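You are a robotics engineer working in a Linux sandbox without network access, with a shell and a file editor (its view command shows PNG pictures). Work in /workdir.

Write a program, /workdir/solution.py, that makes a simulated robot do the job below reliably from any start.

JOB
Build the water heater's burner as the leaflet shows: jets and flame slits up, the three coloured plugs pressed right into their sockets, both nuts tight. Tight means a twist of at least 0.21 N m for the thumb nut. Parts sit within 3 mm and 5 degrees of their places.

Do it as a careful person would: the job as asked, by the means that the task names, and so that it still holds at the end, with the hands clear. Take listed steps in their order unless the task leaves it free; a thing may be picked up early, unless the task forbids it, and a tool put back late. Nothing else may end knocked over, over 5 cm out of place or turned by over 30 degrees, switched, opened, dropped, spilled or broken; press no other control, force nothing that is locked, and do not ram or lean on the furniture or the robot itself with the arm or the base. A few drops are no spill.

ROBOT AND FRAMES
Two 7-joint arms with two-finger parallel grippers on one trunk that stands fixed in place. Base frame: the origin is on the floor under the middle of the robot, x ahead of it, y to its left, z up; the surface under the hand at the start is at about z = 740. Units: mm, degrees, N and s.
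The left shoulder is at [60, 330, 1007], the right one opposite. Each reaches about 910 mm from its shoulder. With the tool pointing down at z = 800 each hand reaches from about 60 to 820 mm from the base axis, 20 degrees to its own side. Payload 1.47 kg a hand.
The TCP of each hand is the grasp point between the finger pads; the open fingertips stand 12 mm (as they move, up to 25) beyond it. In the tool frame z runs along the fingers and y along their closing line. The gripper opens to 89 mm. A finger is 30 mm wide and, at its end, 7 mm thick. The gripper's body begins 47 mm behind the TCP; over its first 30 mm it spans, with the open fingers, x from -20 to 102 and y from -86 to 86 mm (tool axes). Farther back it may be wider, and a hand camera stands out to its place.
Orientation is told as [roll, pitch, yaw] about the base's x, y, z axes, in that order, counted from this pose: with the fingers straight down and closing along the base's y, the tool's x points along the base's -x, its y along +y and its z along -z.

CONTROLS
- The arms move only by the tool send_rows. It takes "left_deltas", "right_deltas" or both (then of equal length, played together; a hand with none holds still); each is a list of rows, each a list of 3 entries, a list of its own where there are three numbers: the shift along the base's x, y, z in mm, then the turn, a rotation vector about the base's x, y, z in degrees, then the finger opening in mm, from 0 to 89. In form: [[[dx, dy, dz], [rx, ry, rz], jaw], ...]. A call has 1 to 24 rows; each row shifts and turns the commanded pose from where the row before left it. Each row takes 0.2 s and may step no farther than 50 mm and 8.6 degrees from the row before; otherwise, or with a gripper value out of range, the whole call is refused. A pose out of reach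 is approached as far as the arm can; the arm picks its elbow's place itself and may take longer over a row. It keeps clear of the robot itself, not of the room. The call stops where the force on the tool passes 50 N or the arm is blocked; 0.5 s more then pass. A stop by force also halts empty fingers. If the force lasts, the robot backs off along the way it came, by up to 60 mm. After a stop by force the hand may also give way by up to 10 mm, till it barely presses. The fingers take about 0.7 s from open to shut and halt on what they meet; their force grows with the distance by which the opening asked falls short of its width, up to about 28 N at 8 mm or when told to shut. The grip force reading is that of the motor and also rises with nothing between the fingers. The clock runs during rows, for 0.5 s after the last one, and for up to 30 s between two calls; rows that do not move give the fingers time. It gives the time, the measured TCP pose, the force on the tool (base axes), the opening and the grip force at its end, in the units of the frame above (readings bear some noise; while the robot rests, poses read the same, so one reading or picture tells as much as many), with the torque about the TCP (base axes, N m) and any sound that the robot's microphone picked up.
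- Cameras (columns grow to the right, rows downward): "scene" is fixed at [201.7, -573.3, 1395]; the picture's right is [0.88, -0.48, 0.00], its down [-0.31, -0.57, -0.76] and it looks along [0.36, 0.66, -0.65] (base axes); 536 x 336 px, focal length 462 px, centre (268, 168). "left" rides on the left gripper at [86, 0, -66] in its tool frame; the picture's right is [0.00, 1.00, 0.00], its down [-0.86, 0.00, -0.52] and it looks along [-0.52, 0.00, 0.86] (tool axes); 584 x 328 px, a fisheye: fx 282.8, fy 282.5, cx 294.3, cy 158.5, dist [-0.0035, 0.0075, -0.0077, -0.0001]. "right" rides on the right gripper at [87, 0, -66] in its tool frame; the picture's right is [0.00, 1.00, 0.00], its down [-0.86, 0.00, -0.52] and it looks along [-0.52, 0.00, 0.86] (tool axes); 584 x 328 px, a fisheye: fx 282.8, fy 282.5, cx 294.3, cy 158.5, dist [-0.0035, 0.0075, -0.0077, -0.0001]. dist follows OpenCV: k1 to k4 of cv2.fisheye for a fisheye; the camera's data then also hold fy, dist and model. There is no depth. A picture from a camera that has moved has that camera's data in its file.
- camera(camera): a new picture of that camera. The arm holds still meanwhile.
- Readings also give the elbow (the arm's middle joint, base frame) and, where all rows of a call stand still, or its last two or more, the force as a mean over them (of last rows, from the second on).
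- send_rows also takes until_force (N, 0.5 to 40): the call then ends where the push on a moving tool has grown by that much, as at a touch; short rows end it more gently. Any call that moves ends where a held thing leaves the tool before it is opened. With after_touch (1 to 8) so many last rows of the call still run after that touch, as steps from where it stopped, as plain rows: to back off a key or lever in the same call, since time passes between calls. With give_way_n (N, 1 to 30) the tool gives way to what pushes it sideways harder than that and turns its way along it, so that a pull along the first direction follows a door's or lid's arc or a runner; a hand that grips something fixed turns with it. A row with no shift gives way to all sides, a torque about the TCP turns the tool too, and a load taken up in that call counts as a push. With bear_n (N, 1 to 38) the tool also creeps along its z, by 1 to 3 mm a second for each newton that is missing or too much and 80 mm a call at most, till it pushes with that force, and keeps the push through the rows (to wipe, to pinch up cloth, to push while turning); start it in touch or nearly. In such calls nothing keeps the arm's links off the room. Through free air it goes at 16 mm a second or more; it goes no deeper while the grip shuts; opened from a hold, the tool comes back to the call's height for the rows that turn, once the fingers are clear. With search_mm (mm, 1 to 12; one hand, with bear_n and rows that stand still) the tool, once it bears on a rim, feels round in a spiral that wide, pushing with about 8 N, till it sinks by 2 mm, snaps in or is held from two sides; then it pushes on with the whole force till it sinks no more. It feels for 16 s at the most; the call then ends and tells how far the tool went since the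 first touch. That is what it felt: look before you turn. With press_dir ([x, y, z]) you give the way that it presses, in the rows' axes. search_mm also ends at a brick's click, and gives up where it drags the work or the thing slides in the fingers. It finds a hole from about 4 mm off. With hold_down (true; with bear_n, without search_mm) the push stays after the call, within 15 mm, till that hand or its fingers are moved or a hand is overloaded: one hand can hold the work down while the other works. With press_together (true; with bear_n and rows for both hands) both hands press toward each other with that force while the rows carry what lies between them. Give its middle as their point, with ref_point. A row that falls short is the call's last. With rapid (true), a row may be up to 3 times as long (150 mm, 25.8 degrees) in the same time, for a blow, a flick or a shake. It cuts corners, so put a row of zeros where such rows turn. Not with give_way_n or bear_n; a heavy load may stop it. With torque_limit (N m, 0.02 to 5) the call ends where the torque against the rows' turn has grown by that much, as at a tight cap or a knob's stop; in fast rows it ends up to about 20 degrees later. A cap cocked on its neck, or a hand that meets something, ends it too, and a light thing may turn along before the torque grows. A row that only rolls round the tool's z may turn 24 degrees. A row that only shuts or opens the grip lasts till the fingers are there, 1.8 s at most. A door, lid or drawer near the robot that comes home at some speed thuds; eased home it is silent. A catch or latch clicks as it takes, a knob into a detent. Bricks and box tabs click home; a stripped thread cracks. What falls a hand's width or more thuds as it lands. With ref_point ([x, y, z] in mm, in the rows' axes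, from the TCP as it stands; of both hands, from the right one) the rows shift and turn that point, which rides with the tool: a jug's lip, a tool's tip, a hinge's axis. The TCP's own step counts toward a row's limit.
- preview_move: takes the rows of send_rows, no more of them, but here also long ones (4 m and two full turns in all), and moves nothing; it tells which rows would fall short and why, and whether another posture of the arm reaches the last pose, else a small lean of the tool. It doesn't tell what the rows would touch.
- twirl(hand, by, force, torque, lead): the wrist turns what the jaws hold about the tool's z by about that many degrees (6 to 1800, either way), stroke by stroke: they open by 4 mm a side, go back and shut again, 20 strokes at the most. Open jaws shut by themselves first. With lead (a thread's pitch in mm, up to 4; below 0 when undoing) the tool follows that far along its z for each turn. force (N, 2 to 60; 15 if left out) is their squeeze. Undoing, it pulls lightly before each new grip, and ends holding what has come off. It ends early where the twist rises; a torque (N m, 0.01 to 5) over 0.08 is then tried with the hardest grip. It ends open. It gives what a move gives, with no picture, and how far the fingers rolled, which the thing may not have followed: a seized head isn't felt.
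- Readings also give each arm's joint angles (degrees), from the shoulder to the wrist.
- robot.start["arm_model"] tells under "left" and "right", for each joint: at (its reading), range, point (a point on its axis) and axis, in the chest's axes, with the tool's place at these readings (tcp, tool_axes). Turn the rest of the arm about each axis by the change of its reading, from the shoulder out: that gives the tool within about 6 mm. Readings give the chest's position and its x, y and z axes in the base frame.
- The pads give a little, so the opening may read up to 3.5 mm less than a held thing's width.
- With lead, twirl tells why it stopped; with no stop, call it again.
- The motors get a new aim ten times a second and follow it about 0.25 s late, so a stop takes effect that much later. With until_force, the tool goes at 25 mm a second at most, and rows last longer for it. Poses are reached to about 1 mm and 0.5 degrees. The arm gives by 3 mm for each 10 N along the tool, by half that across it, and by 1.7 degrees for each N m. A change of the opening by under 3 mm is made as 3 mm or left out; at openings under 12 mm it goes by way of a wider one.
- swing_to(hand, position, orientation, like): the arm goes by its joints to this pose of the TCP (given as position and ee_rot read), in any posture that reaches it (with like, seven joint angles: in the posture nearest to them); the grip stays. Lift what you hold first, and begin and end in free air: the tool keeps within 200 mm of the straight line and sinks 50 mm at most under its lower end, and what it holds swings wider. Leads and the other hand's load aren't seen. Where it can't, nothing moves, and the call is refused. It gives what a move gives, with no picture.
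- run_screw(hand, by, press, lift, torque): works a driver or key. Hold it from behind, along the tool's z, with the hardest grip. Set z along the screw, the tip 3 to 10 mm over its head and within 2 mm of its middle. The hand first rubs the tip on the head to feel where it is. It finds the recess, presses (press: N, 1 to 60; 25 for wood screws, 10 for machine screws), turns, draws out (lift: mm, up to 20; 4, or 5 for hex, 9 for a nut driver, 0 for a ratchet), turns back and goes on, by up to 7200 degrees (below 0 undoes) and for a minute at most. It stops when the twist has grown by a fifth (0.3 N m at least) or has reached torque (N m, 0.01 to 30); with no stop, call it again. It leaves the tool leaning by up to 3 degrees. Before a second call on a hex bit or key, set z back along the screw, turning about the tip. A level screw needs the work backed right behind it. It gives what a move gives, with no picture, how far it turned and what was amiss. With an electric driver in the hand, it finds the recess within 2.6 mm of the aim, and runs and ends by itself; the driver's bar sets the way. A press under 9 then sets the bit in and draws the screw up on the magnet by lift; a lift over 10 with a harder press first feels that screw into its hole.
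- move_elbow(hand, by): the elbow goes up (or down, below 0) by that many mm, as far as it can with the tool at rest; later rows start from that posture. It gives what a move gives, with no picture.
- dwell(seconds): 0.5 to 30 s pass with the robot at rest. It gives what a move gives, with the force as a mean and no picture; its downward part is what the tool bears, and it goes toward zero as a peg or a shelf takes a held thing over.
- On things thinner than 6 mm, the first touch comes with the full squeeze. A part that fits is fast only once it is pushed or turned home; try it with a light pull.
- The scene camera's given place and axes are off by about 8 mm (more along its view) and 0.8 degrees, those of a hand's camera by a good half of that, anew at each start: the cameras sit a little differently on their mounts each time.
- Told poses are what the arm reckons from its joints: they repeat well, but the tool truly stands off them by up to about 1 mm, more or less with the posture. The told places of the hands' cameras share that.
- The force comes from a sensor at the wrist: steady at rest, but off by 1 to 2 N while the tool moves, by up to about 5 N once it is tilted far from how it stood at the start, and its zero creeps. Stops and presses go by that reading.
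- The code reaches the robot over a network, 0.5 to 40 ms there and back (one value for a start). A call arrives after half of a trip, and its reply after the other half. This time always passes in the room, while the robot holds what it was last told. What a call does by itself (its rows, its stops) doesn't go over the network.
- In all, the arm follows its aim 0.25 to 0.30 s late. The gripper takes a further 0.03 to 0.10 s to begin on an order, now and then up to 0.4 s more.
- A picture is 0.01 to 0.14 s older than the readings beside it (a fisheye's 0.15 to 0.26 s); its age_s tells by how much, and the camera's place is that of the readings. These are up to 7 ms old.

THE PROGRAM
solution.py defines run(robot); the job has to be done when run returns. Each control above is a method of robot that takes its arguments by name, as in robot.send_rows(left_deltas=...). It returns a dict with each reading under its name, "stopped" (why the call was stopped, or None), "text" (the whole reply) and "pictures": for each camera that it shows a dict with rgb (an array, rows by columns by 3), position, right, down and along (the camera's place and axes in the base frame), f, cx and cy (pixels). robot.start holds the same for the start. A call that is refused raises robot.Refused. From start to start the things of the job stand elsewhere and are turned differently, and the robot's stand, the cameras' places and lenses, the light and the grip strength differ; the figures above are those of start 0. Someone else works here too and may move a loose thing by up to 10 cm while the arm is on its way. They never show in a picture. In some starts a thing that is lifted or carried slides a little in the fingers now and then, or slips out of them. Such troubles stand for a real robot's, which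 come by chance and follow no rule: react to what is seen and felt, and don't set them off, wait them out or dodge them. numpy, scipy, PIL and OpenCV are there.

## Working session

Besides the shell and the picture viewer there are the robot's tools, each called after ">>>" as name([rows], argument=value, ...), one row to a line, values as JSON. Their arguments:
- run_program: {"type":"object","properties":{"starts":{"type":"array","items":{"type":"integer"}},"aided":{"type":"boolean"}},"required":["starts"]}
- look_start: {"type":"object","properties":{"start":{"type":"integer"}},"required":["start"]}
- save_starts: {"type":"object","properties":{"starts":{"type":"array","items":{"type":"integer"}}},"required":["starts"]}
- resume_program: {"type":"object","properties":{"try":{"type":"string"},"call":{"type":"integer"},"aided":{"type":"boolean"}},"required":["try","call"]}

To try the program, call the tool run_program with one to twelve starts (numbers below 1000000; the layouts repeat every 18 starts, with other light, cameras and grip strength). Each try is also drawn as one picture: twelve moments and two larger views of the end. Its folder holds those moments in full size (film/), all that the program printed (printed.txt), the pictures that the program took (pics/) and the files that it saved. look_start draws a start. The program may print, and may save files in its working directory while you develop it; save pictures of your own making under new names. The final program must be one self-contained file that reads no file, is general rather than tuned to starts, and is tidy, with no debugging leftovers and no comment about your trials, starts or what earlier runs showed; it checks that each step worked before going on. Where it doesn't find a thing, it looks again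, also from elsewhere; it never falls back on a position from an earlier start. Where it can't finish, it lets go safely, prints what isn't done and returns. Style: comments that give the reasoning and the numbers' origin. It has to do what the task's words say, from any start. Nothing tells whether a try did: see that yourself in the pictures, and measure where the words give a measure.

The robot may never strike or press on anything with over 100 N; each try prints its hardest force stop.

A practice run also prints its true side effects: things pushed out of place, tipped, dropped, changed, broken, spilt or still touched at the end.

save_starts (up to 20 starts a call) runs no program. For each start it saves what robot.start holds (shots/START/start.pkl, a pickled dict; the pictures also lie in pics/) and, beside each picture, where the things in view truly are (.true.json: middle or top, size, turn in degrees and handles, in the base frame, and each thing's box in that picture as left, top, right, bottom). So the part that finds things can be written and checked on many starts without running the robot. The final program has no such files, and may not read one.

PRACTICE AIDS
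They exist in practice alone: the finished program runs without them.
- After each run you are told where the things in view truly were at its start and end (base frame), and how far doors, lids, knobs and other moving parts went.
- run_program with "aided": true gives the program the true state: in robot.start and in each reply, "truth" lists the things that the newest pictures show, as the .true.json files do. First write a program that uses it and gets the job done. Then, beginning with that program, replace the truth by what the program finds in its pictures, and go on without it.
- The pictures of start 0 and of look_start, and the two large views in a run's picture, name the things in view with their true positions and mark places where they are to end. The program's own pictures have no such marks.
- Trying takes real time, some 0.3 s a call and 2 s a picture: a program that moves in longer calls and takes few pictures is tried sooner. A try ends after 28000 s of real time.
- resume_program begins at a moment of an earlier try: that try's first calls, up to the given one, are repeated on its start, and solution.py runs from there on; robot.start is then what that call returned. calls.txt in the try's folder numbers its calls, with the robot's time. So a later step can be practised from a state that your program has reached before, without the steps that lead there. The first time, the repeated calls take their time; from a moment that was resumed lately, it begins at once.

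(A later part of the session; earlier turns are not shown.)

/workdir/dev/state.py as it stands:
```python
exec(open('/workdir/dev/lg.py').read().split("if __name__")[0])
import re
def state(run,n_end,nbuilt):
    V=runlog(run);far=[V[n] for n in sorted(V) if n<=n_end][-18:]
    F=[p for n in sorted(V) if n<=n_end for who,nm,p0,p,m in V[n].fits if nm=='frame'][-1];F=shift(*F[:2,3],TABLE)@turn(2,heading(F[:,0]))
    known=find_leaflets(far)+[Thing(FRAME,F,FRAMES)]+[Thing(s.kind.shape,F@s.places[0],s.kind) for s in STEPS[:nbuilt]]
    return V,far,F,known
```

```bash
cd /workdir; cat src/h_job.py
```

```text
# ---------------------------------------------------------------------------------------------
# The job.
# ---------------------------------------------------------------------------------------------


class Step:
    """A part's place in the frame's axes, and the turns about it that are as good. `entry` is how high
    above it a part that misses comes to rest; one that sinks `sink` deeper has found its way in."""

    def __init__(self, name, kind, place, yaws, entry, sink):
        self.name, self.kind, self.entry, self.sink = name, kind, entry, sink
        self.places = [place @ turn(2, yaw) for yaw in yaws]

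    def holds(self, pose):
        """Whether a part at a pose in the frame's axes has found its way in."""
        off = apply(pose - self.places[0], self.kind.shape.middle)
        return norm(off[:2]) < 4 and off[2] < self.entry - self.sink and pose[2, 2] > 0.99


# In the leaflet's order. The manifold meets its cradle's rim first, and a bar the teeth of the combs.
# Caught by one end only, the manifold tips in the fingers and sinks halfway, so it has to sink farther than that.
# A plug sinks 6 mm or more before its fit begins, a nut 4.5 mm before its thread does.
STEPS = [Step("jet manifold", MANIFOLDS, shift(z=FLOOR), (0, 180), 12.4, 8.5),
         *[Step(colour + " plug", PLUG_KINDS[colour], shift(x, SOCKET_Y, SOCKET_TOP), range(0, 360, 20), PIN, 4.2)
           for colour, (x, _) in SOCKETS.items()],
         *[Step(f"bar {n + 1}", BARS, shift(x, 0, SLOT_BOTTOM), (90, 270), 20.5, 9) for n, x in enumerate(SLOTS)],
         Step("clamp strap", STRAPS, shift(z=POST_TOP), (0, 180), STUD_TOP - POST_TOP, 9),
         *[Step(f"thumb nut {n + 1}", NUTS, shift(x, 0, POST_TOP + 9), range(0, 360, 45), STUD_TOP - POST_TOP - 9, 2.7)
           for n, x in enumerate((-STUD_X, STUD_X))]]
# Camera places over one half of the table, 410 mm up: close enough together that several see each point.
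SURVEY = ((400, 390), (400, 220), (400, 50), (580, 50), (580, 220), (580, 390), (760, 390), (760, 220), (760, 50))
SURVEY_SHIFTS = ((0, 0), (-50, 60), (-20, -50))  # each new survey looks from elsewhere
# Where a part is tried, from its aim: a hole takes it from about 0.6 mm off, so the places are 1.1 mm apart.
# The errors of camera and arm add up to 3 mm at the most. The aim itself is tried again before each ring.
PECKS = [spot for ring in (1, 2, 3) for spot in ((0, 0), *circle(0, 0, 0, 1.1 * ring, 6 * ring)[:, :2])]
SOLID = [FRAME, *(kind.shape for kind in PARTS)]
TRIES = 8  # at one step: enough to look twice, clear the way, and have the part slip again
TUG = 6.0  # newtons: no part weighs over 2, and the frame would come up at about 13
CLOSE_UP = (5, 3, 2, 1.3, 1, 1)  # search widths in pixels; from close by a millimetre is two of them
SEEN = 0.35  # a shape that is there matches by 0.5 or more


def camera_at(x, y, z, yaw, pitch=31):
    """The tool's pose that puts its camera at a point; at 31 degrees of pitch it looks straight down."""
    return shift(x, y, z) @ turn(2, yaw) @ turn(1, pitch) @ DOWN @ shift(-86, 0, 66)


def parked(side, loaded=False):
    """Where a hand waits; with a load it stays over the table."""
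    x, y, z, yaw = (390, 220, 1010, -20) if loaded else (280, 520, 1100, 40)
    return shift(x, y * side, z) @ turn(2, 180 + yaw * side) @ DOWN


def above(tool):
    return shift(*lift_way(tool)) @ tool


class Stuck(Mishap):
    """A part cannot be got at."""


class Job:
    def __init__(self, robot):
        self.arms = {arm.side: arm for arm in (Arm(robot, "left"), Arm(robot, "right"))}
        self.things = []  # everything on the table
        self.frame = None
        self.built = {}  # the parts in the burner, with their poses in the frame's axes
        self.done = {}  # the steps that are done, with their parts
        self.part = None  # the part in work
        self.load = self.grasp = None  # the part in a hand, and how it was taken
        self.surveys = 0
        self.step = STEPS[0]  # debug
        self.misses = []  # hands and tool poses with which something has gone wrong

    def around(self, thing=None):
        """The things that stand about, but for one and for what is being carried."""
        return [other for other in self.things if other is not thing and other is not self.load]

    def loose(self, kind):
        return [thing for thing in self.things if thing.kind is kind and thing not in self.built]

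    def to_do(self):
        return [step for step in STEPS if step not in self.done]

    def in_burner(self, thing, margin=0):
        x, y, _ = apply(inv(self.frame.pose), thing.middle)
        return abs(x) < STUD_X + margin and abs(y) < 59 + margin

    # Moving ------------------------------------------------------------------------------------

    def move(self, arm, goal):
        """Takes a hand to a pose through free air; returns whether the arm could follow."""
        if max(gap(arm.tool, goal)) < 3:
            return True
        load = None if arm.held is None else apply(arm.held, self.load.shape.corners)
        way = plan_way(arm.tool, goal, arm.side, arm.jaw or arm.width, self.around(), load)
        if way is None:
            raise Mishap("there is no free way for the hand")
        if not arm.follow(way) and arm.stopped != "out of reach":
            raise Mishap(f"the hand was stopped on its way ({arm.stopped})")
        return max(gap(arm.tool, goal)) < 6

    def park(self, arm):
        """Draws an arm back and unwinds it."""
        goal = parked(arm.side, arm.held is not None)
        if not self.move(arm, goal):
            raise Mishap("the arm cannot be drawn back")
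        arm.unwind(goal)

    def retreat(self, arm):
        """Gets a hand out of whatever it has run into: it rises till there is a free way back."""
        for _ in range(5):
            try:
                return self.park(arm)
            except Mishap:
                arm.go(above(arm.tool), 10, until_force=15)
        arm.unwind(parked(arm.side, arm.held is not None))

    def travel(self, arm, goal, fresh=False):
        """Takes a hand to its work, with the other one out of the way and no joint at its end."""
        self.park(self.arms[-arm.side])
        # Past 90 degrees the shoulder is about to turn over, and would soon meet its end.
        if not self.move(arm, goal) or abs(arm.joints[[0, 2]]).max() > (90 if fresh else 165):
            self.park(arm)
            if not self.move(arm, goal):
                raise Mishap("the arm cannot reach its work")

    # Looking -----------------------------------------------------------------------------------

    def overview(self, arm):
        """Pictures of one half of the table, from above everything on it; each time from other places."""
        arm.jaw, views = OPEN, []
        dx, dy = SURVEY_SHIFTS[self.surveys % len(SURVEY_SHIFTS)]
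        for x, y in SURVEY:
            arm.go(camera_at(x + dx, (y + dy) * arm.side, 1150, 180))
            views.append(arm.look())
        arm.go(parked(arm.side))
        return views

    def burner(self):
        """The frame and the parts in it as one kind of thing; the bars give it a second outline, 86 mm up."""
        if not self.built:
            return FRAMES
        parts = [apply(place, solid) for thing, place in self.built.items() for solid in thing.shape.solids]
        shape = Shape(FRAME.solids + parts, step=4.0)
        return Kind("burner", shape, [*FRAMES.rests, (shift(), 86)], FRAMES.paint, FRAMES.yaws)

    def kept(self):
        """The things whose poses are better known than a survey would find them."""
        return [self.frame, *(thing for thing in self.things if thing.handled and thing is not self.part)]

    def survey(self):
        """Looks over the table, again if the frame is not to be seen, and takes stock. Returns the pictures."""
        burner = self.burner()
        for _ in SURVEY_SHIFTS:
            halves = {arm: self.overview(arm) for arm in self.arms.values()}
            self.surveys += 1
            if self.frame is None:
                for own in halves.values():
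                    place_camera(own)
                    balance_camera(own)
            views = sum(halves.values(), [])
            leaflets = find_leaflets(views)
            # Plugs hide much of the sockets' colours, so a weak find gets a hearing, and so does the last pose.
            guesses = [thing.pose for thing in find(burner, 1, views, leaflets, least=0.1) + [self.frame] if thing]
            pose, match = best_of(fit(burner.shape, guess, nearest(views, guess, 5)) for guess in guesses)
            print("   survey", len(guesses), self.frame and (pose - self.frame.pose)[:2, 3], round(match, 2))
            if match > SEEN:
                break
        else:
            raise Mishap("the burner's frame is not to be seen")
        if self.frame is None:
            self.things, self.frame = leaflets, Thing(FRAME, pose, FRAMES)
            for arm, own in halves.items():
                pose = self.calibrate(arm, own, pose)
        self.set_frame(pose)
        self.things = take_stock(views, [*leaflets, *self.kept()])
        print("   stock", [(t.kind.name, t.pose[:3, 3].round().astype(int).tolist()) for t in self.things if t.kind is self.step.kind and t not in self.built])
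        return views

    def look_round(self, arm, point, tool, yaws):
        """Pictures of a point from several sides, counted from its bearing. `tool` is the tool's pose from
        the point; where the arm cannot be there, it stays higher or nearer its shoulder."""
        arm.jaw, views = OPEN, []
        inward = (shoulder(arm.side) - point) * [1, 1, 0]
        ways = itertools.product(np.arange(0, 0.5, 0.05), range(0, 121, 30))
        ways = sorted(ways, key=lambda way: 600 * way[0] + way[1])
        for yaw in heading(-inward) + np.array(yaws):
            for share, rise in ways:
                pose = shift(*point + share * inward + rise * UP) @ turn(2, yaw) @ tool
                if max(view_cost(shift(z=z) @ pose, arm.side, OPEN, self.things) for z in (0, 20)) < 4:
                    with contextlib.suppress(Mishap):
                        self.travel(arm, pose)
                        views.append(arm.look())
                    break
        self.retreat(arm)
        return views

    def look_twice(self, arm, tool, fresh=False):
        """Pictures from one side of a pose over a part, and from that pose. Heights are poorly told by one."""
        stands = [(5, tool)] + [(2 - abs(y) / 40 - z / 90, shift(z=z) @ tool @ shift(y=y))
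                                for y in (55, -55, 30, -30) for z in (45, 20)]
        _, aside = min(stands, key=lambda stand: stand[0] + view_cost(stand[1], arm.side, arm.jaw, self.around()))
        views = []
        for pose in (aside, tool):
            self.travel(arm, pose, fresh and not views)
            views.append(arm.look())
        return views

    def calibrate(self, arm, overview, frame):
        """A camera that is turned on its mount sees the frame elsewhere from each side; that tells
        the turn. Returns the frame's pose."""
        close = self.look_round(arm, frame[:3, 3], camera_at(0, 0, 310, 0, 20), (60, 180, 300))
        for widths in ((5, 4, 3, 2, 1.5), (2, 1.5, 1)):
            views = close + nearest(overview, frame, 3)
            frame, _ = fit(FRAME, frame, views, widths=widths, mount_doubt=(0, 0, 0, 0.5, 0.5, 0.5))
            place_camera(overview)
        return frame

    def begin(self):
        for arm in self.arms.values():
            arm.go(shift(z=max(0, 1060 - arm.tool[2, 3])) @ arm.tool)  # above the leaflets' tops
            arm.go(parked(arm.side))
        self.survey()

    def seek(self, step, views, untouched):
        """Finds the part in work, wherever it has fallen, and takes stock again. Whatever the survey has
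        found of its kind, but for the `untouched` poses, may be that part in another rest, or nothing at all."""
        kind, part = FALLEN[step.kind], self.part
        doubtful = [t for t in self.loose(step.kind) if all(gap(t.pose, pose)[0] > 6 for pose in untouched)]
        known = [t for t in self.things if t.kind and t not in doubtful]
        guesses = [t.pose for t in doubtful] + [part.pose, self.frame.pose @ step.places[0]]
        part.trail = part.trail or [part.middle]
        lost, *in_vain = part.trail
        finds = []
        for guess in likely_falls(kind, views, known, lost, guesses):
            point = apply(guess, kind.shape.middle)
            arm, near = self.arms[1 if point[1] > 0 else -1], beside(guess, known)
            close = self.look_round(arm, point, shift(-60, 0, 110) @ DOWN, (45, 135, 225, 315))
            close = [unexplained(view, near) for view in close + nearest(views, guess, 2)]
            pose, belief = jolted(kind, guess, close, near)
            print("   seek", point, apply(pose, kind.shape.middle), round(np.degrees(np.arccos(pose[2, 2]))), round(belief, 2))
            # A part in the open gets 0.4 to 0.7, one among others 0.3, and a look-alike less. Most often
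            # it lies right below where it was lost, and less often where it has been tried for in vain.
            point = apply(pose, kind.shape.middle)
            odds = belief * np.interp(norm((point - lost)[:2]), (30, 100), (1.4, 1))
            odds *= 0.6 ** sum(norm(point - old) < 20 for old in in_vain)
            if max(belief, odds) > 0.25:
                finds.append((pose, odds))
            if belief > 0.45:
                break
        known = [thing for thing in self.things if thing.kind is LEAFLETS] + self.kept()
        if finds:
            part.pose = settled(kind, best_of(finds)[0], part.pose)
            part.trail.append(part.middle)
            self.things = take_stock(views, [*known, part])
        else:
            self.things = take_stock(views, known, [part])

    def look_again(self, step):
        """Takes stock after a mishap. A part that has been handled, or is missing, may lie any way up."""
        untouched = [thing.pose for thing in self.loose(step.kind) if thing is not self.part]
        views = self.survey()
        if not (self.part and self.part.handled):
            if sum(thing.kind is step.kind for thing in self.things) == PARTS[step.kind]:
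                self.part = None
                return
            self.part = Thing(step.kind.shape, (self.part or self.frame).pose, step.kind)
            self.part.handled = True
        self.seek(step, views, untouched)

    def set_frame(self, seen):
        """The frame carries along the parts in it."""
        self.frame.pose = shift(*seen[:2, 3], TABLE) @ turn(2, heading(seen[:, 0]))
        for thing, place in self.built.items():
            thing.pose = self.frame.pose @ place

    def check_frame(self, views):
        """Finds the frame and returns its pose as the camera sees it:
        height and tilt are left free, which takes up the errors of arm and camera."""
        hiding = [*self.built, *([self.load] if self.load else [])]
< truncated lines 284-321 >
...se and grips. `held` is where the part then is in the tool's axes."""
        opening = arm.jaw
        arm.go(shift(*0.6 * lift_way(tool)) @ tool)
        arm.go(tool, 3, until_force=5)
        if gap(arm.tool, tool)[0] > 4:
            raise Mishap("the fingers met something on their way down")
        arm.grip(0)
        if not -4 < arm.width - width < 3:  # the pads give by up to 3.5 mm
            arm.grip(opening)
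            raise Mishap("the fingers did not close on the part")
        self.load, arm.held, arm.taken = thing, held, held
        thing.handled, thing.trail = True, []

    def lift(self, arm):
        """Lifts the part in the fingers; a nut as high as the studs may have to be run off one first."""
        if self.load.kind is NUTS and self.load.pose[2, 3] > TABLE + POST_TOP:
            self.unscrew(arm)
        if not arm.go(above(arm.tool), 5, until_force=TUG):
            raise Mishap(f"the part did not come up ({arm.stopped})")
        self.check_load(arm, arm.look())

    def release(self, arm):
        arm.press(0)
        self.load.pose = arm.tool @ arm.held
        arm.grip(min(arm.width + 8, OPEN))
        self.load = arm.held = None
        arm.go(above(arm.tool), 15)

    def lay_down(self, arm, spot):
        """Sets the part in the fingers down at a pose, allowing for how it has slid."""
        thing, tool = self.load, spot @ self.grasp.laid
        self.travel(arm, above(tool))
        self.check_load(arm, arm.look())
        tool = shift(*apply(tool @ (inv(self.grasp.held) - arm.held), thing.shape.middle)[:2]) @ tool
        tool = shift(z=TABLE - thing.shape.foot(tool @ arm.held)) @ tool
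        if arm.go(shift(z=6) @ tool, 4, until_force=5):
            arm.go(shift(z=-3) @ tool, 1.5, until_force=3)
        if not self.still_holds(arm):
            raise Mishap("the part has slipped out of the fingers")
        if arm.tool[2, 3] > tool[2, 3] + 12:  # more than it can have slid
            raise Mishap("something lies where the part was to be laid down")
        self.release(arm)
        thing.pose = spot

    def put_aside(self, arm):
        """Lays down the part in the fingers, wherever there is room."""
        handy = (spot for spot in free_spots(self.load, STAGES[self.load.kind][self.grasp.stage], self.around())
                 if stance_cost(spot @ self.grasp.laid, arm.side, arm.width + 8, self.around()) < 4)
        for spot in itertools.islice(handy, 0, 30, 10):
            with contextlib.suppress(Mishap):
                return self.lay_down(arm, spot)
            if not self.still_holds(arm):
                return
        raise Mishap("there is nowhere to lay the part down")

    def still_holds(self, arm):
        """Whether the part is still in the fingers: they are told to shut, so without it they close.
        A move ends where a part slips out, so the hand is then over the place where it fell."""
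        if arm.held is not None:
            arm.rest(3)
            if arm.width < 1:
                self.load.pose = arm.tool @ arm.held
                self.load = arm.held = None
        return arm.held is not None

    def snap_home(self, arm, home):
        """Pushes a plug harder and harder till it snaps; push fits take up to 30 N. One that is cocked slides in
        the fingers instead, and would be levered out if the hand went on past `home`. Let go, it stands
        straight on its fit, 5 mm above home, and is gripped anew."""
        plug, grip = self.load, (shift(z=5) @ home, arm.held, arm.width)
        for _ in range(3):
            for force in (14, 22, 30):
                arm.press(force, home[2, 3] - 2)
                if "snap" in arm.heard:
                    return
            self.release(arm)
            self.take(arm, plug, *grip)
        raise Mishap("the plug did not snap home")

    def tighten(self, arm):
        """Runs a nut down its stud. One twirl gives a good two turns, and the thread takes six."""
        arm.press(0)
        turned, tight = 0, False
        while not tight and turned < 12 * 360:
            more, tight = arm.twirl(1800)
            turned += max(more, 360 * (not tight))
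        print("   turned", turned, tight)
        if tight and turned > 4 * 360:
            return
        if tight:  # it has jammed on the way
            self.unscrew(arm)
        arm.grip(0)
        raise Mishap("the nut did not run down its stud")

    def unscrew(self, arm):
        """Turns a nut back till it has come off; the twirl then ends with the fingers on it."""
        wrist = arm.joints[6]
        for _ in range(6):
            arm.twirl(-1800)
            if arm.width < 30:
                break
        arm.grip(0)
        if arm.go(shift(z=15) @ arm.tool, 3, until_force=TUG):
            arm.roll_to(wrist)

    def insert(self, arm, step, place):
        """Brings the part in the fingers over its place, with frame and part in the same picture, and
        lowers it till it is in. Where it meets a rim it feels for the way in, peck by peck.
        Returns the pose in which the tool would have it right home."""
        frame = self.frame.pose

        def tool_at(height):
            return shift(z=height) @ frame @ place @ inv(arm.held)

        def height():
            return (arm.tool @ arm.held - frame @ place)[2, 3]

        # It arrives clear of the studs if the arm reaches that high, as the frame may have been moved.
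        clear = max(STUD_TOP + 25 - self.load.shape.foot(place), step.entry + 40)
        arrival = min(np.linspace(clear, step.entry + 30, 6),
                      key=lambda level: view_cost(tool_at(level), arm.side, arm.width, []) - level / 10)
        self.travel(arm, tool_at(arrival))
        for level in (step.entry + 8, step.entry + 3):
            view = arm.look()
            self.check_load(arm, view)
            frame = self.check_frame([view])
            if not arm.go(tool_at(level), 5, until_force=10):
                raise Mishap(f"the hand was stopped above the burner ({arm.stopped})")
        rim = step.entry
        for offset in PECKS:
            arm.settle(shift(*offset) @ tool_at(step.entry + 3))
            arm.go(shift(z=-3 - height()) @ arm.tool, 1.5, until_force=7)
            print("   touch", round(height(), 1))
            if not self.still_holds(arm):
                break
            if height() < rim - step.sink:
                return shift(z=-height()) @ arm.tool
            rim = max(rim, min(height(), step.entry + 3))
            arm.go(shift(z=3) @ arm.tool)
        raise Mishap("the part did not find its way in")

    def sits(self, arm, thing, place, entry):
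        """Whether a part is seen in its place. An end that has caught on a rim stands `entry` high, of which
        the fit shows more than half; its error on a part that lies well is a quarter of that at the most."""
        views = self.look_twice(arm, arm.tool)
        goal = self.check_frame(views) @ place
        hiding = [self.frame, *self.built]
        pose, match = fit(thing.shape, goal, views, (2, 2, 3, 2, 2, 2), others=hiding, widths=CLOSE_UP)
        print("   confirm", (pose - goal)[:3, 3], rotvec(pose @ inv(goal)), round(match, 2), round(norm(apply(pose - goal, thing.shape.corners)).max(), 1))
        return match > SEEN and norm(apply(pose - goal, thing.shape.corners)).max() < 0.4 * entry

    def seat(self, arm, step, place, home):
        """Makes fast a part that has found its way in. A plug is heard to snap and a nut is felt to come
        tight; the other parts just lie there, so they are looked at, and taken out again if they lie badly."""
        thing = self.load
        wrist = arm.joints[6]
        if step.kind is NUTS:
            self.tighten(arm)
            self.release(arm)
            arm.roll_to(wrist)
        elif step.kind.name in SOCKETS:
            self.snap_home(arm, home)
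            self.release(arm)
        else:
            arm.press(8)
            arm.press(0)
            grip = arm.tool, arm.held, arm.width
            self.release(arm)
            if not self.sits(arm, thing, place, step.entry):
                self.take(arm, thing, *grip)
                raise Mishap("the part does not sit in its place")
        self.built[thing], self.done[step] = place, thing
        thing.pose = self.frame.pose @ place

    def choose(self, step):
        """Chooses the part in work and returns its plan. No other goes in while one lies astray in the burner."""
        loose = sorted(self.loose(step.kind),
                       key=lambda thing: (thing is not self.part, not self.in_burner(thing), abs(thing.pose[1, 3])))
        if not loose or self.part not in (None, loose[0]):
            raise Stuck("the part is not to be seen")
        targets, self.part = [self.frame.pose @ place for place in step.places], loose[0]
        for thing in loose[:1] if self.in_burner(self.part) else loose:
            plan = plan_move(thing, targets, self.around(thing), self.misses)
            if plan:
                self.part = thing
                return plan
        raise Stuck("there is no way to take the part")

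    def install(self, step):
        """Takes a part to its place, if need be by way of spots where it is turned or can be gripped better."""
        for _ in range(5):
            side, grasp, pose, final = self.choose(step)
            thing, arm, place = self.part, self.arms[side], inv(self.frame.pose) @ pose
            print("   plan", "LR"[side < 0], grasp.width, grasp.stage, final, round(norm(lean_and_yaw(thing.pose @ grasp.tool)[0])))
            there = final and step.holds(inv(self.frame.pose) @ thing.pose)  # it has fallen into its place
            if there and step.kind in LONG:
                thing.pose = shift(z=(pose - thing.pose)[2, 3]) @ thing.pose
            self.misses.append((side, thing.pose @ grasp.tool))  # till it has worked
            self.pick(arm, thing, grasp)
            arm.heard = ""
            if there:
                return self.seat(arm, step, place, shift(z=(pose - thing.pose)[2, 3]) @ arm.tool)
            self.lift(arm)
            self.misses[-1] = (side, pose @ grasp.laid)
            if final:
                return self.seat(arm, step, place, self.insert(arm, step, place))
            self.lay_down(arm, pose)
            self.misses.pop()
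        raise Mishap("the part could not be laid handily")

    # Mishaps -----------------------------------------------------------------------------------

    def take_out(self):
        """Takes the part in work out of the burner and lays it on the table."""
        thing = self.part
        if thing not in self.things:
            raise Stuck("the part is not to be seen")
        if self.in_burner(thing, 10):
            picks = ways_to_take(thing, self.around(thing), self.misses)
            if not picks:
                raise Stuck("there is no way to take the part")
            _, side, grasp, _ = picks[0]
            print("   out", thing.kind.name, "LR"[side < 0], grasp.width, grasp.stage, round(norm(lean_and_yaw(thing.pose @ grasp.tool)[0])))
            self.misses.append((side, thing.pose @ grasp.tool))
            self.pick(self.arms[side], thing, grasp)
            self.lift(self.arms[side])
            self.put_aside(self.arms[side])

    def drag(self, thing):
        """Draws a part into the open. The pads grip better than the table does, and 8 N is four times its weight."""
        plan = plan_drag(thing, self.around(thing))
        print("   drag", plan and plan[2])
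        if plan:
            side, tool, way = plan
            arm = self.arms[side]
            arm.grip(0)
            self.travel(arm, above(tool), fresh=True)
            arm.go(shift(z=-8) @ tool, 3, until_force=3)
            if arm.stopped and arm.tool[2, 3] < tool[2, 3] + 8:
                arm.go(shift(*way) @ arm.tool, 4, bear_n=8, press_dir=[0, 0, -1])
                thing.pose, thing.handled = shift(*way) @ thing.pose, True
            arm.go(above(arm.tool), 15)
            self.park(arm)

    def make_room(self):
        """Helps a part that cannot be got at. If it is in the burner, or was lost within a hand's width of it,
        whatever covers the floor there comes out, the manifold only when that was not enough."""
        part, seen = self.part, self.part in self.things
        covers = ([step for step in reversed(self.done) if step.kind in (NUTS, STRAPS, BARS)]
                  or [step for step in self.done if step.kind is MANIFOLDS])
        if covers and self.in_burner(part, 0 if seen else 100):
            for step in covers:
                cover = self.done.pop(step)
                del self.built[cover]
                with contextlib.suppress(Stuck):
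                    self.complete(step, cover)
            self.part = part
        elif seen:
            with contextlib.suppress(Mishap):
                self.drag(part)

    def free_hands(self):
        """Empties both hands and parks them. A part that is stuck is left where it is."""
        for arm in self.arms.values():
            if self.still_holds(arm):
                arm.press(0)
                if arm.go(above(arm.tool), 5, until_force=TUG) or arm.stopped == "out of reach":
                    self.put_aside(arm)
                elif self.still_holds(arm):
                    self.release(arm)
            self.retreat(arm)

    def complete(self, step, cover=None):
        """Does a step, or undoes it by taking out its part, the `cover`. After a mishap it clears up, takes stock anew
        and tries again. A part that has had to be dug out waits on the table till its step is due again."""
        self.misses, self.part, stuck = [], cover, 0
        for tries_left in range(TRIES)[::-1]:
            self.step = step  # debug
            try:
                return self.take_out() if cover or step is not self.to_do()[0] else self.install(step)
            except Mishap as mishap:
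                print(f"{step.name}: {mishap}")
                stuck += isinstance(mishap, Stuck)
                if not tries_left or cover and stuck > 1:
                    raise
                cornered = isinstance(mishap, Stuck) and stuck > 1  # a second look has not helped
            self.free_hands()
            if cornered:
                self.make_room()
            self.look_again(step)

    def build(self):
        self.begin()
        for _ in range(4 * len(STEPS)):  # steps that were undone come again
            if self.to_do():
                print("   \n" + self.to_do()[0].name)
                self.complete(self.to_do()[0])


def run(robot):
    job = Job(robot)
    try:
        job.build()
    except Mishap as mishap:
        print(f"Stopped: {mishap}.")
    try:
        job.free_hands()
    except Mishap as mishap:
        print(f"The hands are not clear: {mishap}.")
    print("Not done: " + ", ".join(step.name for step in job.to_do()) if job.to_do() else "The burner is built.")
```

```bash
cd /workdir; cat src/f_arm.py; cat src/b_parts.py
```

```text
# ---------------------------------------------------------------------------------------------
# The arms.
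# ---------------------------------------------------------------------------------------------

# The links at zero joint angles, as robot.start["arm_model"] gives them.
UPPER, FORE, WRIST = np.array([[52.5, 0, 293], [-77.5, 0, 342.5], [-76, 0, 247]])
OPEN = 89.0
SIDES = (1, -1)  # left and right, as the sign of y


class Mishap(Exception):
    """A try at a step has gone wrong."""


def shoulder(side):
    return np.array([60.0, 330.0 * side, 1007.0])


def posture(tool, side):
    """The easiest posture that reaches a pose, as (strain, last joint's angle, wrist, elbow), or None.

    The last joint's angle is tried in steps; the other six follow from it in closed form."""
    q7 = np.arange(-168, 169, 2.0)
    r6 = (tool @ turn(2, -q7 - 180))[:, :3, :3]
    wrist = tool[:3, 3] - r6 @ WRIST
    reach = np.einsum("nji,nj->ni", r6, wrist - shoulder(side))
    length, apart = norm(reach), norm(wrist - shoulder(-side))
    bend = (length ** 2 - UPPER @ UPPER - FORE @ FORE) / (2 * norm(UPPER) * norm(FORE))
    q4 = np.degrees(np.arccos(np.clip(bend, -1, 1))) + heading(UPPER[::-2]) - heading(FORE[::-2])
    span = turn(1, -q4)[:, :3, :3] @ UPPER + FORE
    sine = -reach[:, 1] / span[:, 0]
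    q5 = np.degrees(np.arcsin(np.clip(sine, -1, 1)))
    q6 = np.degrees(np.arctan2(span[:, 0] * np.cos(np.radians(q5)), span[:, 2])
                    - np.arctan2(reach[:, 0], reach[:, 2]))
    q6 = (q6 + 140) % 360 - 140
    r4 = r6 @ (turn(1, -q6) @ turn(2, -q5))[:, :3, :3]
    swivel = np.degrees(np.arcsin(r4[:, 2, 1]))
    # The arm is straight at 649 mm; the wrist is singular at q6 = 0; the last joint ends at 175; within
    # 250 mm of the other shoulder the wrist meets the other arm. The strain rises steeply toward these.
    good = ((length < 648) & (length > 250) & (abs(sine) < 1) & (q6 > 12) & (q6 < 165) & (abs(swivel) < 35)
            & (apart > 250))
    comfort = (swivel / 15) ** 2 + (q5 / 80) ** 2
    strain = (comfort + np.interp(length, (600, 640, 648), (0, 2, 12)) + np.interp(q6, (12, 16, 30), (8, 1.4, 0))
              + np.interp(abs(q7), (140, 156, 166), (0, 1.6, 12)) + np.interp(apart, (250, 290, 330), (12, 2, 0)))
    best = np.argmin(np.where(good, comfort + length / 20, np.inf))
    if not good[best] or abs(q7[best]) > 166:
        return None
    return strain[best], q7[best], wrist[best], wrist[best] - r4[best] @ FORE


def lean_and_yaw(tool):
    """An orientation as a yaw about the vertical, followed by the least lean (a rotation vector)."""
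    axis = np.cross([0, 0, -1.0], tool[:3, 2])
    lean = axis / (norm(axis) + 1e-12) * heading([-tool[2, 2], norm(axis)])
    return lean, heading((nudge(np.r_[0, 0, 0, -lean]) @ tool @ DOWN)[:3, 0])


def line(start, goal, side, step=40.0):
    """Poses along a straight line, in steps that fit into rows.

    The last joint cannot pass the yaw at which the camera points to the shoulder, so a wide
    turn goes the way round that avoids it."""
    (lean0, yaw0), (lean1, yaw1) = lean_and_yaw(start), lean_and_yaw(goal)
    sweep = (yaw1 - yaw0 + 180) % 360 - 180
    if abs(sweep) > 12:
        bearing0, bearing1 = (heading(apply(t, [0, 0, -WRIST[2]]) - shoulder(side)) for t in (start, goal))
        sweep = bearing1 + (yaw1 - bearing1) % 360 - bearing0 - (yaw0 - bearing0) % 360
    way = goal[:3, 3] - start[:3, 3]
    count = max(1, int(np.ceil(max(norm(way) / step, (norm(lean1 - lean0) + abs(sweep)) / 7))))
    return [nudge(np.r_[start[:3, 3] + t * way, lean0 + t * (lean1 - lean0)]) @ turn(2, yaw0 + t * sweep) @ DOWN
            for t in np.arange(1, count + 1) / count]


class Arm:
    def __init__(self, robot, name):
        self.robot, self.name, self.side = robot, name, 1 if name == "left" else -1
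        self.camera = Camera()
        self.jaw = OPEN
        self.held = self.taken = None  # the part in the fingers, in tool axes: as last seen and as taken
        self.heard = ""
        self.read(robot.start)
        self.unloaded = self.force  # the force reading in free air

    def read(self, reply):
        self.tool = shift(*reply[self.name + "_position"])
        self.tool[:3, :3] = Rotation.from_euler("xyz", reply[self.name + "_ee_rot"], degrees=True).as_matrix()
        self.tool = self.tool @ DOWN
        self.force = np.array(reply[self.name + "_ft_force"], float)
        self.width = reply[self.name + "_grip_width"]
        self.joints = np.array(reply[self.name + "_joint angles"], float)
        self.stopped = reply["stopped"] or ("out of reach" if "out of reach" in reply["text"] else None)
        self.heard += "".join(line for line in reply["text"].split("\n") if line.startswith("heard"))

    def call(self, control, **arguments):
        """Runs one of the robot's moves and takes its readings."""
        try:
            reply = control(**arguments)
        except self.robot.Refused as refusal:
            raise Mishap(f"a move was refused ({refusal})") from refusal
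        self.read(reply)
        return reply

    def follow(self, poses, **options):
        """Sends rows through the poses. They count from the measured pose, so no error adds up."""
        for first in range(0, len(poses), 24):
            batch = poses[first:first + 24]
            rows = [[(b[:3, 3] - a[:3, 3]).tolist(), rotvec(b @ inv(a)).tolist(), float(self.jaw)]
                    for a, b in zip([self.tool] + batch, batch)]
            self.call(self.robot.send_rows, **{self.name + "_deltas": rows}, **options)
            if self.stopped:
                break
        return not self.stopped

    def go(self, goal, step=40.0, **options):
        return self.follow(line(self.tool, goal, self.side, step), **options)

    def rest(self, rows=2, **options):
        return self.follow([self.tool] * rows, **options)

    def settle(self, goal):
        """Gets closer to a pose than one move does. The arm ignores steps under a millimetre, so each
        correction goes by way of a point 3 mm higher; half of each error is chance and is left alone."""
        for _ in range(5):
            error = (self.tool - goal)[:2, 3]
            if norm(error) < 0.35:
                break
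            self.follow([shift(*error * min(0.5, 0.4 / norm(error)), z) @ goal for z in (3, 1.5, 0)])

    def press(self, newtons, lowest=TABLE):
        """Pushes straight down with a force, but not on past a height, and gives way to what pushes sideways.
        With no force it takes a push back, so that the arm does not spring when the fingers let go."""
        for _ in range(8):
            excess = self.force - self.unloaded - [0, 0, newtons]
            if norm(excess) < 3 or self.tool[2, 3] < lowest:
                break
            # The arm gives by 0.3 mm a newton along the tool and by half of that across; the pads add to it.
            way = 0.18 * (excess + self.tool[:3, 2] * (self.tool[:3, 2] @ excess))
            self.follow([shift(*share * way) @ self.tool for share in (1 / 3, 2 / 3, 1, 1)])

    def roll_to(self, angle):
        """Turns the last joint to an angle; the left arm's counts the other way round."""
        sweep = self.side * (self.joints[6] - angle)
        self.follow([self.tool @ turn(2, a) for a in np.linspace(0, sweep, int(abs(sweep) / 8) + 2)[1:]])

    def grip(self, opening):
        self.jaw = opening
        self.rest(3)

    def unwind(self, goal):
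        """Move by move the shoulder's first and third joints wind against each other, toward their ends.
        This swings the arm to a pose near its shoulder, in the plain posture that it has there."""
        plain = [-self.side * float(heading(goal[:3, 3] - shoulder(self.side))), -35, 0, 127, 0, 89, 0]
        if abs(self.joints - plain)[[0, 2]].max() > 30 or max(gap(self.tool, goal)) > 6:
            angles = Rotation.from_matrix((goal @ DOWN)[:3, :3]).as_euler("xyz", degrees=True)
            self.call(self.robot.swing_to, hand=self.name, position=goal[:3, 3].tolist(),
                      orientation=angles.tolist(), like=plain)

    def twirl(self, by):
        """Turns a nut on its stud (M6, 1 mm a turn); returns by how much, and whether it came tight.
        The task asks for 0.21 N m; 0.3 leaves room for the error of the reading. Undoing takes more."""
        force, torque = (20, 0.3) if by > 0 else (60, 1.0)
        reply = self.call(self.robot.twirl, hand=self.name, by=by, force=force, torque=torque, lead=float(np.sign(by)))
        return abs(reply["fingers rolled"]), "rose to the torque" in reply["text"]

    def look(self):
        self.rest(1)  # a picture is up to 0.26 s old, so the hand has to be still for that long
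        self.unloaded = self.force
        picture = self.robot.camera(camera=self.name)["pictures"][self.name]
        return View(picture, self.camera, self.tool, self.width)


# ---------------------------------------------------------------------------------------------
# The parts, as measured in close pictures. Each has its origin in the middle of its underside.
# ---------------------------------------------------------------------------------------------

SLOTS = (-75, -45, -15, 15, 45, 75)  # along the frame's x, from the white socket's side
SOCKETS = {"white": (-40, 3.9), "blue": (0, 5.2), "red": (40, 3.6)}  # x and the hole's radius
SOCKET_Y, SOCKET_TOP = -79.0, 51.8
STUD_X, STUD_TOP, POST_TOP = 112.8, 106.4, 86.7
FLOOR, SLOT_BOTTOM = 3.2, 31.6


def frame_shape():
    solids = [box((-125.1, 125.1), (-58.6, 58.6), (0, FLOOR)), box((-55.6, 55.6), (-94, -58.9), (0, 33.6))]
    cuts = [-97.7] + [x + side * 6.4 for x in SLOTS for side in (-1, 1)] + [97.7]
    for s in (-1, 1):
        wall, comb = (s * 55.6, s * 58.9), (s * 38.4, s * 41.7)
        solids += [np.r_[box((-97.7, 97.7), wall, (FLOOR, 42.9)), box((-97.7, 97.7), (s * 57.2, wall[1]), (48.1,))],
                   box((-97.7, 97.7), comb, (FLOOR, SLOT_BOTTOM)),
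                   box((s * 105.4, s * 120.9), (-11.6, 11.6), (FLOOR, POST_TOP)),
                   rod(s * STUD_X, 0, POST_TOP, STUD_TOP, 3),
                   box((s * 95.6, s * 97.5), (-9.5, 9.5), (FLOOR, 15.6))]
        solids += [box((s * 72, s * 97.5), (t * 9.5, t * 11.4), (FLOOR, 15.6)) for t in (-1, 1)]
        for a, b in zip(cuts[::2], cuts[1::2]):  # the combs' teeth, chamfered toward the slots
            tip = a + 2.8 * (a > -97), b - 2.8 * (b < 97)
            solids.append(np.r_[box((a, b), comb, (SLOT_BOTTOM, 46.6)), box(tip, comb, (52.1,))])
    solids += [rod(x, SOCKET_Y, 33.6, SOCKET_TOP, 10.7) for x, _ in SOCKETS.values()]
    return Shape(solids, [hole(x, SOCKET_Y, SOCKET_TOP, bore) for x, bore in SOCKETS.values()], 4.0)


def plug_shape(pin, root, point):
    """A plug's origin is where its body meets its pin; z runs toward the long tip."""
    shape = Shape([rod(0, 0, -PIN, 0, pin), np.r_[rod(0, 0, 0, 20.5, BODY), circle(0, 0, 23.2, 4.9)],
                   rod(0, 0, 23.2, 45.3, root, point)], step=2.0)
    if point < 1.5:  # a thin, shiny wire shows its highlights rather than its edges
        shape.lengths[shape.solid == 2] *= 0.25
    return shape


PIN, BODY = 14.5, 7.5  # a plug's pin's length and its body's radius
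FRAME = frame_shape()
MANIFOLD = Shape([box((-94.8, 94.8), (-8.9, 8.9), (0, 18))] + [rod(x, 0, 18, 26.2, 3.9, 1.3) for x in SLOTS])
BAR = Shape([np.r_[box((-54.7, 54.7), (-5.9, 5.9), (6, 54.6)), box((-50.2, 50.2), (-5.9, 5.9), (0,))]])
# Each side of a bar bears a bead like a Y that opens toward the slits: it tells which way up a fallen bar is.
BEAD = np.array([(1, 0, 5), (1, 0, 28.4), (30, 0, 41.8), (48, 0, 43.2), (48, 0, 45.2), (30, 0, 43.8), (0.1, 0, 30.2)])
BEADED_BAR = Shape(BAR.solids, [(np.r_[BEAD, BEAD[::-1] * (-1, 1, 1)] + (0, 5.9 * s, 0), np.array([0, s, 0]))
                                for s in (-1, 1)])
STRAP = Shape([box((-125, 125), (-11, 11), (0, 8.7))], [hole(s * STUD_X, 0, 8.7, 3.5) for s in (-1, 1)])
NUT = Shape([rod(0, 0, 4.2, 14, 13.9), rod(0, 0, 0, 4.2, 7)], [hole(0, 0, 14, 2.9), (circle(0, 0, 0, 3.4, 12), -UP)])
PLUGS = {"white": plug_shape(3.8, 1.1, 1.1), "blue": plug_shape(4.8, 3.4, 4.6), "red": plug_shape(3.1, 2.9, 2.0)}
# A leaflet is a board that leans back from its foot; a stand fills the space behind it.
BOARD = Shape([np.r_[box((-210.5, 210.5), (0, 2), (1,)), box((-210.5, 210.5), (150, 152), (267,))]], step=8.0)
LEAFLET = Shape([np.r_[BOARD.corners, box((-210.5, 210.5), (195,), (0,))]], step=100.0)


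def fingertip(opening):
    """How far the fingers end beyond the TCP: they swing on links 55 mm long."""
    return np.sqrt(55 ** 2 - ((opening - 19) / 2) ** 2) - 29.7


def finger_solids(opening, grow=0.0):
    """In tool axes, for each finger: its pad, its thicker back, its heel, and the knuckle that drives it."""
    tip, half = fingertip(opening), opening / 2
    outlines = ((15, ((half - grow, tip), (half + 7, tip), (half + 7, tip - 45), (half - grow, tip - 45))),
                (15, ((half + 3, tip - 14), (half + 13, tip - 14), (half + 13, tip - 75), (half + 3, tip - 75))),
                (12, ((half + 13, tip - 43), (half + 26, tip - 56), (half + 26, tip - 75), (half + 13, tip - 75))),
                (7, ((half + 26, tip - 56), (51 + 0.78 * half, -37 - 0.72 * half), (52, -90), (half, tip - 75))))
    return [np.array([(x * (wide + grow), s * (y + grow * (y > half)), z + grow) for y, z in outline for x in (-1, 1)])
            for s in (-1, 1) for wide, outline in outlines]


# Straight stretches of the outline that the open fingers show to their own camera, in tool axes.
FINGER_OUTLINE = np.concatenate([np.linspace(a, b, 12) * (1, s, 1) for s in (-1, 1) for a, b in (
    ((12, 55.0, -20), (12, 55.0, -2)), ((12, 48.5, 13.1), (12, 53.0, 13.1)),
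    ((10, 45.4, 11.8), (-12, 45.4, 11.8)), ((-16, 45.4, 8), (-16, 45.4, -20)))])
```

```bash
cd /workdir; cat dev/hook.py; cat dev/build.py; cat dev/mk_resume.py; cat runs/048_start3022/trace.txt | head -80
```

```text
import pickle, time as _time
np.set_printoptions(precision=1, suppress=True, linewidth=200)
_LOG = []; NEEDED = {FRAMES: 1, **PARTS}
_run, _fit = run, fit
class _Robot:
    def __init__(s, r): s.r, s.start, s.n, s.job = r, r.start, 0, None; s.Refused = r.Refused
    def __getattr__(s, name):
        f = getattr(s.r, name)
        def call(**k):
            r = f(**k); s.n += 1
            if name == 'camera':
                s.truth = r.get('truth')
            else:
                a = k.get('hand') or ('left' if 'left_deltas' in k else 'right')
                o = {x: y for x, y in k.items() if 'deltas' not in x}
                rows = k.get(a + '_deltas', [])
                d = np.sum([x[0] for x in rows], 0) if rows else ''
                _T.write(f"  #{s.n} {a[0]} {name[:5]} n{len(rows)} d{d} j{rows[-1][2] if rows else ''} {o} -> p{np.array(r[a+'_position'])} F{np.array(r[a+'_ft_force'])} T{np.array(r[a+'_ft_torque']).round(2).tolist()} w{r[a+'_grip_width']} {(r['stopped'] or '').split('hand): ')[-1][:75]}{' q%s' % np.array(r[a+'_joint angles']).astype(int) if len(rows) > 14 or not rows else ''}\n")
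                ex = [l for l in r['text'].split('\n') if not l.startswith(('left_', 'right_', 't:', 'chest', 'picture')) and 'joints allow' not in l and not l.startswith(('stops so far', 'stopped in'))]
                if ex: _T.write('      ' + ' | '.join(ex)[:600] + '\n')
            return r
        return call
_T = open('trace.txt', 'w', buffering=1)
_print = print
def print(*a):
    if not str(a[0]).startswith('   '): _print(*a)
    _print(*a, *([f"v{_LOG[-1]['n']}"] if _LOG and str(a[0]).startswith('   ') and a[0][3:4] != '\n' else []), file=_T)
_look = Arm.look
def _look2(self):
    v = _look(self); v.n = self.robot.n
    v.pic = None
    if self.held is not None and self.robot.truth:
        tr = self.robot.truth; tr = tr['things'] if isinstance(tr, dict) else tr
        c = apply(self.tool @ self.held, [0, 0, 0])
        ts = [t for t in tr if t['name'].split()[-1] in ('bar', 'nut', 'strap', 'manifold', 'plug', 'nozzle') or t['name'] == 'flame probe']
        if ts:
            t = min(ts, key=lambda t: norm(np.array(t['centre']) - c - [0, 0, 15]))
            _T.write(f"  tru {t['name']} in tool {apply(inv(self.tool), t['centre'])} size {t.get('size')}\n")
    _LOG.append(dict(n=v.n, arm=self.name, rgb=v.rgb, told=v.told, focal=v.focal, centre=v.centre, dist=v.dist, tool=v.tool, w=v.opening, camera=v.camera.__dict__, truth=self.robot.truth, fits=[]))
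    return v
Arm.look = _look2
def _name(shape):
    return next((k.name for k in NEEDED if k.shape is shape), None)
def fit(shape, pose, views, *a, **k):
    p, m = _fit(shape, pose, views, *a, **k)
    import sys
    who = sys._getframe(1).f_code.co_name
    if who == 'inspect':
        f = _LOG[-1]['fits']
        if not f or f[0][4] < m: f[:] = [(who, _name(shape), pose, p, m)]
    elif who not in ('find', '<listcomp>', '<genexpr>', 'look_closely', 'pick', 'belief_in'):
        d = inv(pose) @ p
        if who != 'check_load': _T.write(f"  fit {who} {_name(shape)} v{[v.n for v in views]} match {m:.2f} moved {(p-pose)[:3,3]} rot {rotvec(d)} at {p[:3,3]}\n")
        for l in _LOG:
            if l['n'] == views[0].n: l['fits'].append((who, _name(shape), pose, p, m))
    return p, m
_lc = look_closely
def look_closely(thing, views, *a):
    p, m = _lc(thing, views, *a); _LOG[-1]['fits'].append(('pick', thing.kind.name, thing.pose, p, m)); return p, m
def run(robot):
    t0 = _time.time()
    try: _run(_Robot(robot))
    except Exception as e:
        import traceback; print(repr(e), [f'{f.name}:{f.lineno}' for f in traceback.extract_tb(e.__traceback__)][2:])
    finally:
        for l in _LOG: l['rgb'] = cv2.imencode('.png', l['rgb'])[1]
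        pickle.dump(_LOG, open('log.pkl', 'wb')); print('real s', round(_time.time() - t0))
_jolted = jolted
def jolted(kind, pose, *a):
    import sys
    r = _jolted(kind, pose, *a); f = sys._getframe(1)
    if f.f_code.co_name == 'seek':
        _LOG[-1]['fits'].append(('seek', kind.name, pose, r[0], r[1]))
        _LOG[-1]['known'] = [(t.kind.name, t.pose) for t in f.f_locals['known']]
    return r
import glob,sys
# build.py [extra.py ...] : src modules (+ dev extras) -> solution.py
args=sys.argv[1:];mods=None
if args and args[0].startswith('-'): mods=args.pop(0)[1:]
s=''.join(open(f).read() for f in sorted(glob.glob('/workdir/src/*.py')) if not mods or f.split('/')[-1][0] in mods)
for a in args: s+='\n\n'+open(a).read()
open('/workdir/solution.py','w').write(s)
# mk_resume.py RUN:call:nbuilt[:x,y,z] ... -> /tmp/x_resume.py (state of the job at these moments, for resume_program)
exec(open('/workdir/dev/state.py').read())
S={}
for a in sys.argv[1:]:
    run,call,nb,*lost=a.split(':');call=int(call);V=runlog(run)
    F=[p for n in sorted(V) if n<=call for who,nm,p0,p,m in V[n].fits if nm=='frame'][-1]
    t=float(open(glob.glob(f'/workdir/runs/{run}/calls.txt')[0]).read().split(f'\n{call} ')[1].split()[0])
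    S[t]=dict(F=F.tolist(),nb=int(nb),lost=lost and [float(x) for x in lost[0].split(',')],cam={v.arm:(v.mount.tolist(),v.camera.table.tolist()) for v in V.values()})
open('/tmp/x_resume.py','w').write('_S = '+repr(S)+'''
_install = Job.install
def _begin(self):
    t = self.arms[1].robot.start['t']; s = _S[min(_S, key=lambda k: abs(k - t))]
    for arm in self.arms.values():
        arm.camera.mount[:] = s['cam'][arm.name][0]; arm.camera.table = np.array(s['cam'][arm.name][1]); arm.grip(OPEN)
        arm.go(above(arm.tool))
    self.frame = Thing(FRAME, np.array(s['F']), FRAMES); self.set_frame(self.frame.pose); self.things = [self.frame]; self.surveys = 1
    for step in STEPS[:s['nb']]:
        th = Thing(step.kind.shape, self.frame.pose @ step.places[0], step.kind); th.handled = True
        self.built[th], self.done[step] = step.places[0], th; self.things.append(th)
    self.free_hands(); self.survey()
    if s['lost']:
        def once(self, step):
            Job.install = _install
            self.part = Thing(step.kind.shape, shift(*s['lost']), step.kind); self.part.handled = True
            raise Mishap('resumed')
        Job.install = once
Job.begin = _begin
''')
  #1 r send_ n4 d[ 0.5 -0.4 -3.7] j0.0 {} -> p[471.  -34.3 818.3] F[-4.6  0.8  5.4] T[-0.04, 0.04, -0.07] w14.8 
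  #2 r send_ n4 d[-0.4 -0.1 -2.1] j0.0 {} -> p[471.1 -33.5 816.7] F[-4.5  1.4  6.3] T[-0.03, 0.04, -0.05] w14.8 
  #3 r send_ n4 d[-0.5  0.1 -1.8] j0.0 {} -> p[470.9 -33.2 815.3] F[-4.3  1.8  7.1] T[0.03, 0.0, 0.0] w14.8 
  #4 r send_ n4 d[-0.5  0.2 -1.6] j0.0 {} -> p[470.8 -33.1 815.1] F[-5.   1.2  9.1] T[-0.05, -0.05, -0.04] w14.8 
  #5 r send_ n4 d[-0.8  0.2 -1. ] j0.0 {} -> p[470.7 -33.  815. ] F[-4.2  0.4 11.2] T[-0.07, -0.04, -0.06] w14.8 
  #6 r send_ n4 d[-0.7  0.1 -0.5] j0.0 {} -> p[470.6 -33.1 814.9] F[-2.2  0.9 11.5] T[-0.08, -0.13, -0.03] w14.8 
  #7 r send_ n4 d[-0.3  0.2 -0.5] j0.0 {} -> p[470.6 -33.1 814.9] F[-2.3  1.1 11.7] T[-0.08, -0.13, -0.04] w14.8 
  #8 r send_ n4 d[-0.3  0.2 -0.4] j0.0 {} -> p[470.7 -33.  814.9] F[-1.9 -0.5 12.1] T[-0.11, -0.15, -0.05] w14.8 
  #9 r send_ n4 d[ 0.4 -0.5 -2.7] j0.0 {} -> p[470.6 -32.9 814.8] F[-4.5 -0.7 17.4] T[-0.2, -0.22, -0.08] w14.8 
  #10 r send_ n4 d[-0.6 -0.2 -1. ] j0.0 {} -> p[470.5 -32.9 814.2] F[-4.9 -1.3 18.7] T[-0.2, -0.23, -0.08] w14.8 
  #11 r send_ n4 d[-0.8 -0.2 -0.6] j0.0 {} -> p[470.5 -33.  814.2] F[-2.3 -0.2 18.1] T[-0.19, -0.28, -0.06] w14.8 
  #12 r send_ n4 d[-0.2 -0.1 -1. ] j0.0 {} -> p[470.4 -32.9 813.7] F[-2.8 -0.5 19.2] T[-0.19, -0.3, -0.04] w14.8 
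  #13 r send_ n4 d[-0.4 -0.1 -0.6] j0.0 {} -> p[470.2 -32.6 813.5] F[-1.4 -0.6 18.9] T[-0.22, -0.31, -0.05] w14.8 
  #14 r send_ n4 d[-0.  -0.2 -0.8] j0.0 {} -> p[470.  -32.9 812.9] F[-2.2  0.6 20.2] T[-0.21, -0.31, -0.05] w14.8 
  #15 r send_ n4 d[ 0.3 -0.2 -2.6] j0.0 {} -> p[469.8 -32.7 811.1] F[-2.8  0.3 21.5] T[-0.22, -0.3, -0.07] w14.8 
  #16 r send_ n4 d[-2.3  1.1  6.3] j0.0 {} -> p[469.7 -32.9 811.1] F[5.1 3.4 8.6] T[-0.02, -0.23, 0.07] w14.8 
  #17 r send_ n4 d[0.5 0.9 2.2] j0.0 {} -> p[469.4 -32.9 811.3] F[3.5 1.7 6.4] T[-0.03, -0.17, 0.03] w14.8 
  #18 r send_ n4 d[0.3 0.5 1.6] j0.0 {} -> p[468.4 -33.3 811.3] F[1.6 1.5 5.6] T[-0.06, -0.1, -0.03] w14.8 
  #19 r send_ n4 d[-0.   0.5  1.5] j0.0 {} -> p[468.2 -33.4 811.4] F[1.9 0.7 2.6] T[-0.01, -0.09, 0.0] w14.8 
  #20 r send_ n4 d[0.3 0.2 0.6] j0.0 {} -> p[468.2 -33.4 811.4] F[1.6 0.9 2.8] T[-0.03, -0.08, -0.02] w14.8 
  #21 r send_ n4 d[0.2 0.3 0.7] j0.0 {} -> p[467.8 -33.5 811.7] F[ 1.8 -1.2  2.9] T[-0.02, -0.07, -0.02] w14.8 
  #22 r send_ n4 d[ 0.3 -0.2  0.6] j0.0 {} -> p[466.7 -33.  811.4] F[ 0.4 -0.6  1.1] T[-0.01, -0.04, -0.02] w14.8 
  #23 r send_ n3 d[0. 0. 0.] j22.8 {} -> p[466.7 -32.9 811.4] F[-0.1 -0.2  0.4] T[0.01, 0.01, -0.02] w22.8 
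grip 22.8 [466.7 -32.9 811.4] [-0.1 -0.2  0.4] 22.8 [('burner frame', [555.0, -50.0, 794.0], -90.0), ('pilot nozzle', [414.0, -19.0, 748.0], 68.0)]
  #25 r send_ n4 d[ 0.3  0.5 50. ] j22.8 {} -> p[467.5 -32.8 861.2] F[-0.1 -0.1  0.1] T[-0.01, 0.0, -0.03] w22.8 
  #26 r send_ n1 d[  4.1  -1.7 -11.9] j22.8 {} -> p[472.  -34.1 849.2] F[-0.2 -0.1  0.1] T[0.0, -0.01, -0.03] w22.8 
  #27 r send_ n10 d[ -0.6  -0.7 -29.9] j22.8 {'until_force': 5} -> p[470.4 -34.8 819.5] F[ 0.  -0.2  0.1] T[0.0, 0.0, -0.02] w22.8 
  #28 r send_ n3 d[0. 0. 0.] j0.0 {} -> p[470.4 -34.8 819.5] F[-0.1  0.   0.2] T[-0.02, 0.0, -0.04] w0.0 
grip 0 [470.4 -34.8 819.5] [-0.1  0.   0.2] 0.0 [('burner frame', [555.0, -50.0, 794.0], -90.0), ('pilot nozzle', [414.0, -19.0, 748.0], 68.0)]
  #30 r send_ n3 d[0. 0. 0.] j22.8 {} -> p[470.4 -34.8 819.5] F[ 0.1 -0.1  0.2] T[-0.01, 0.03, -0.04] w22.8 
grip 22.8 [470.4 -34.8 819.5] [ 0.1 -0.1  0.2] 22.8 [('burner frame', [555.0, -50.0, 794.0], -90.0), ('pilot nozzle', [414.0, -19.0, 748.0], 68.0)]
Mishap('the fingers did not close on the part') ['snap_home:1745', 'take:1678']
real s 32
```

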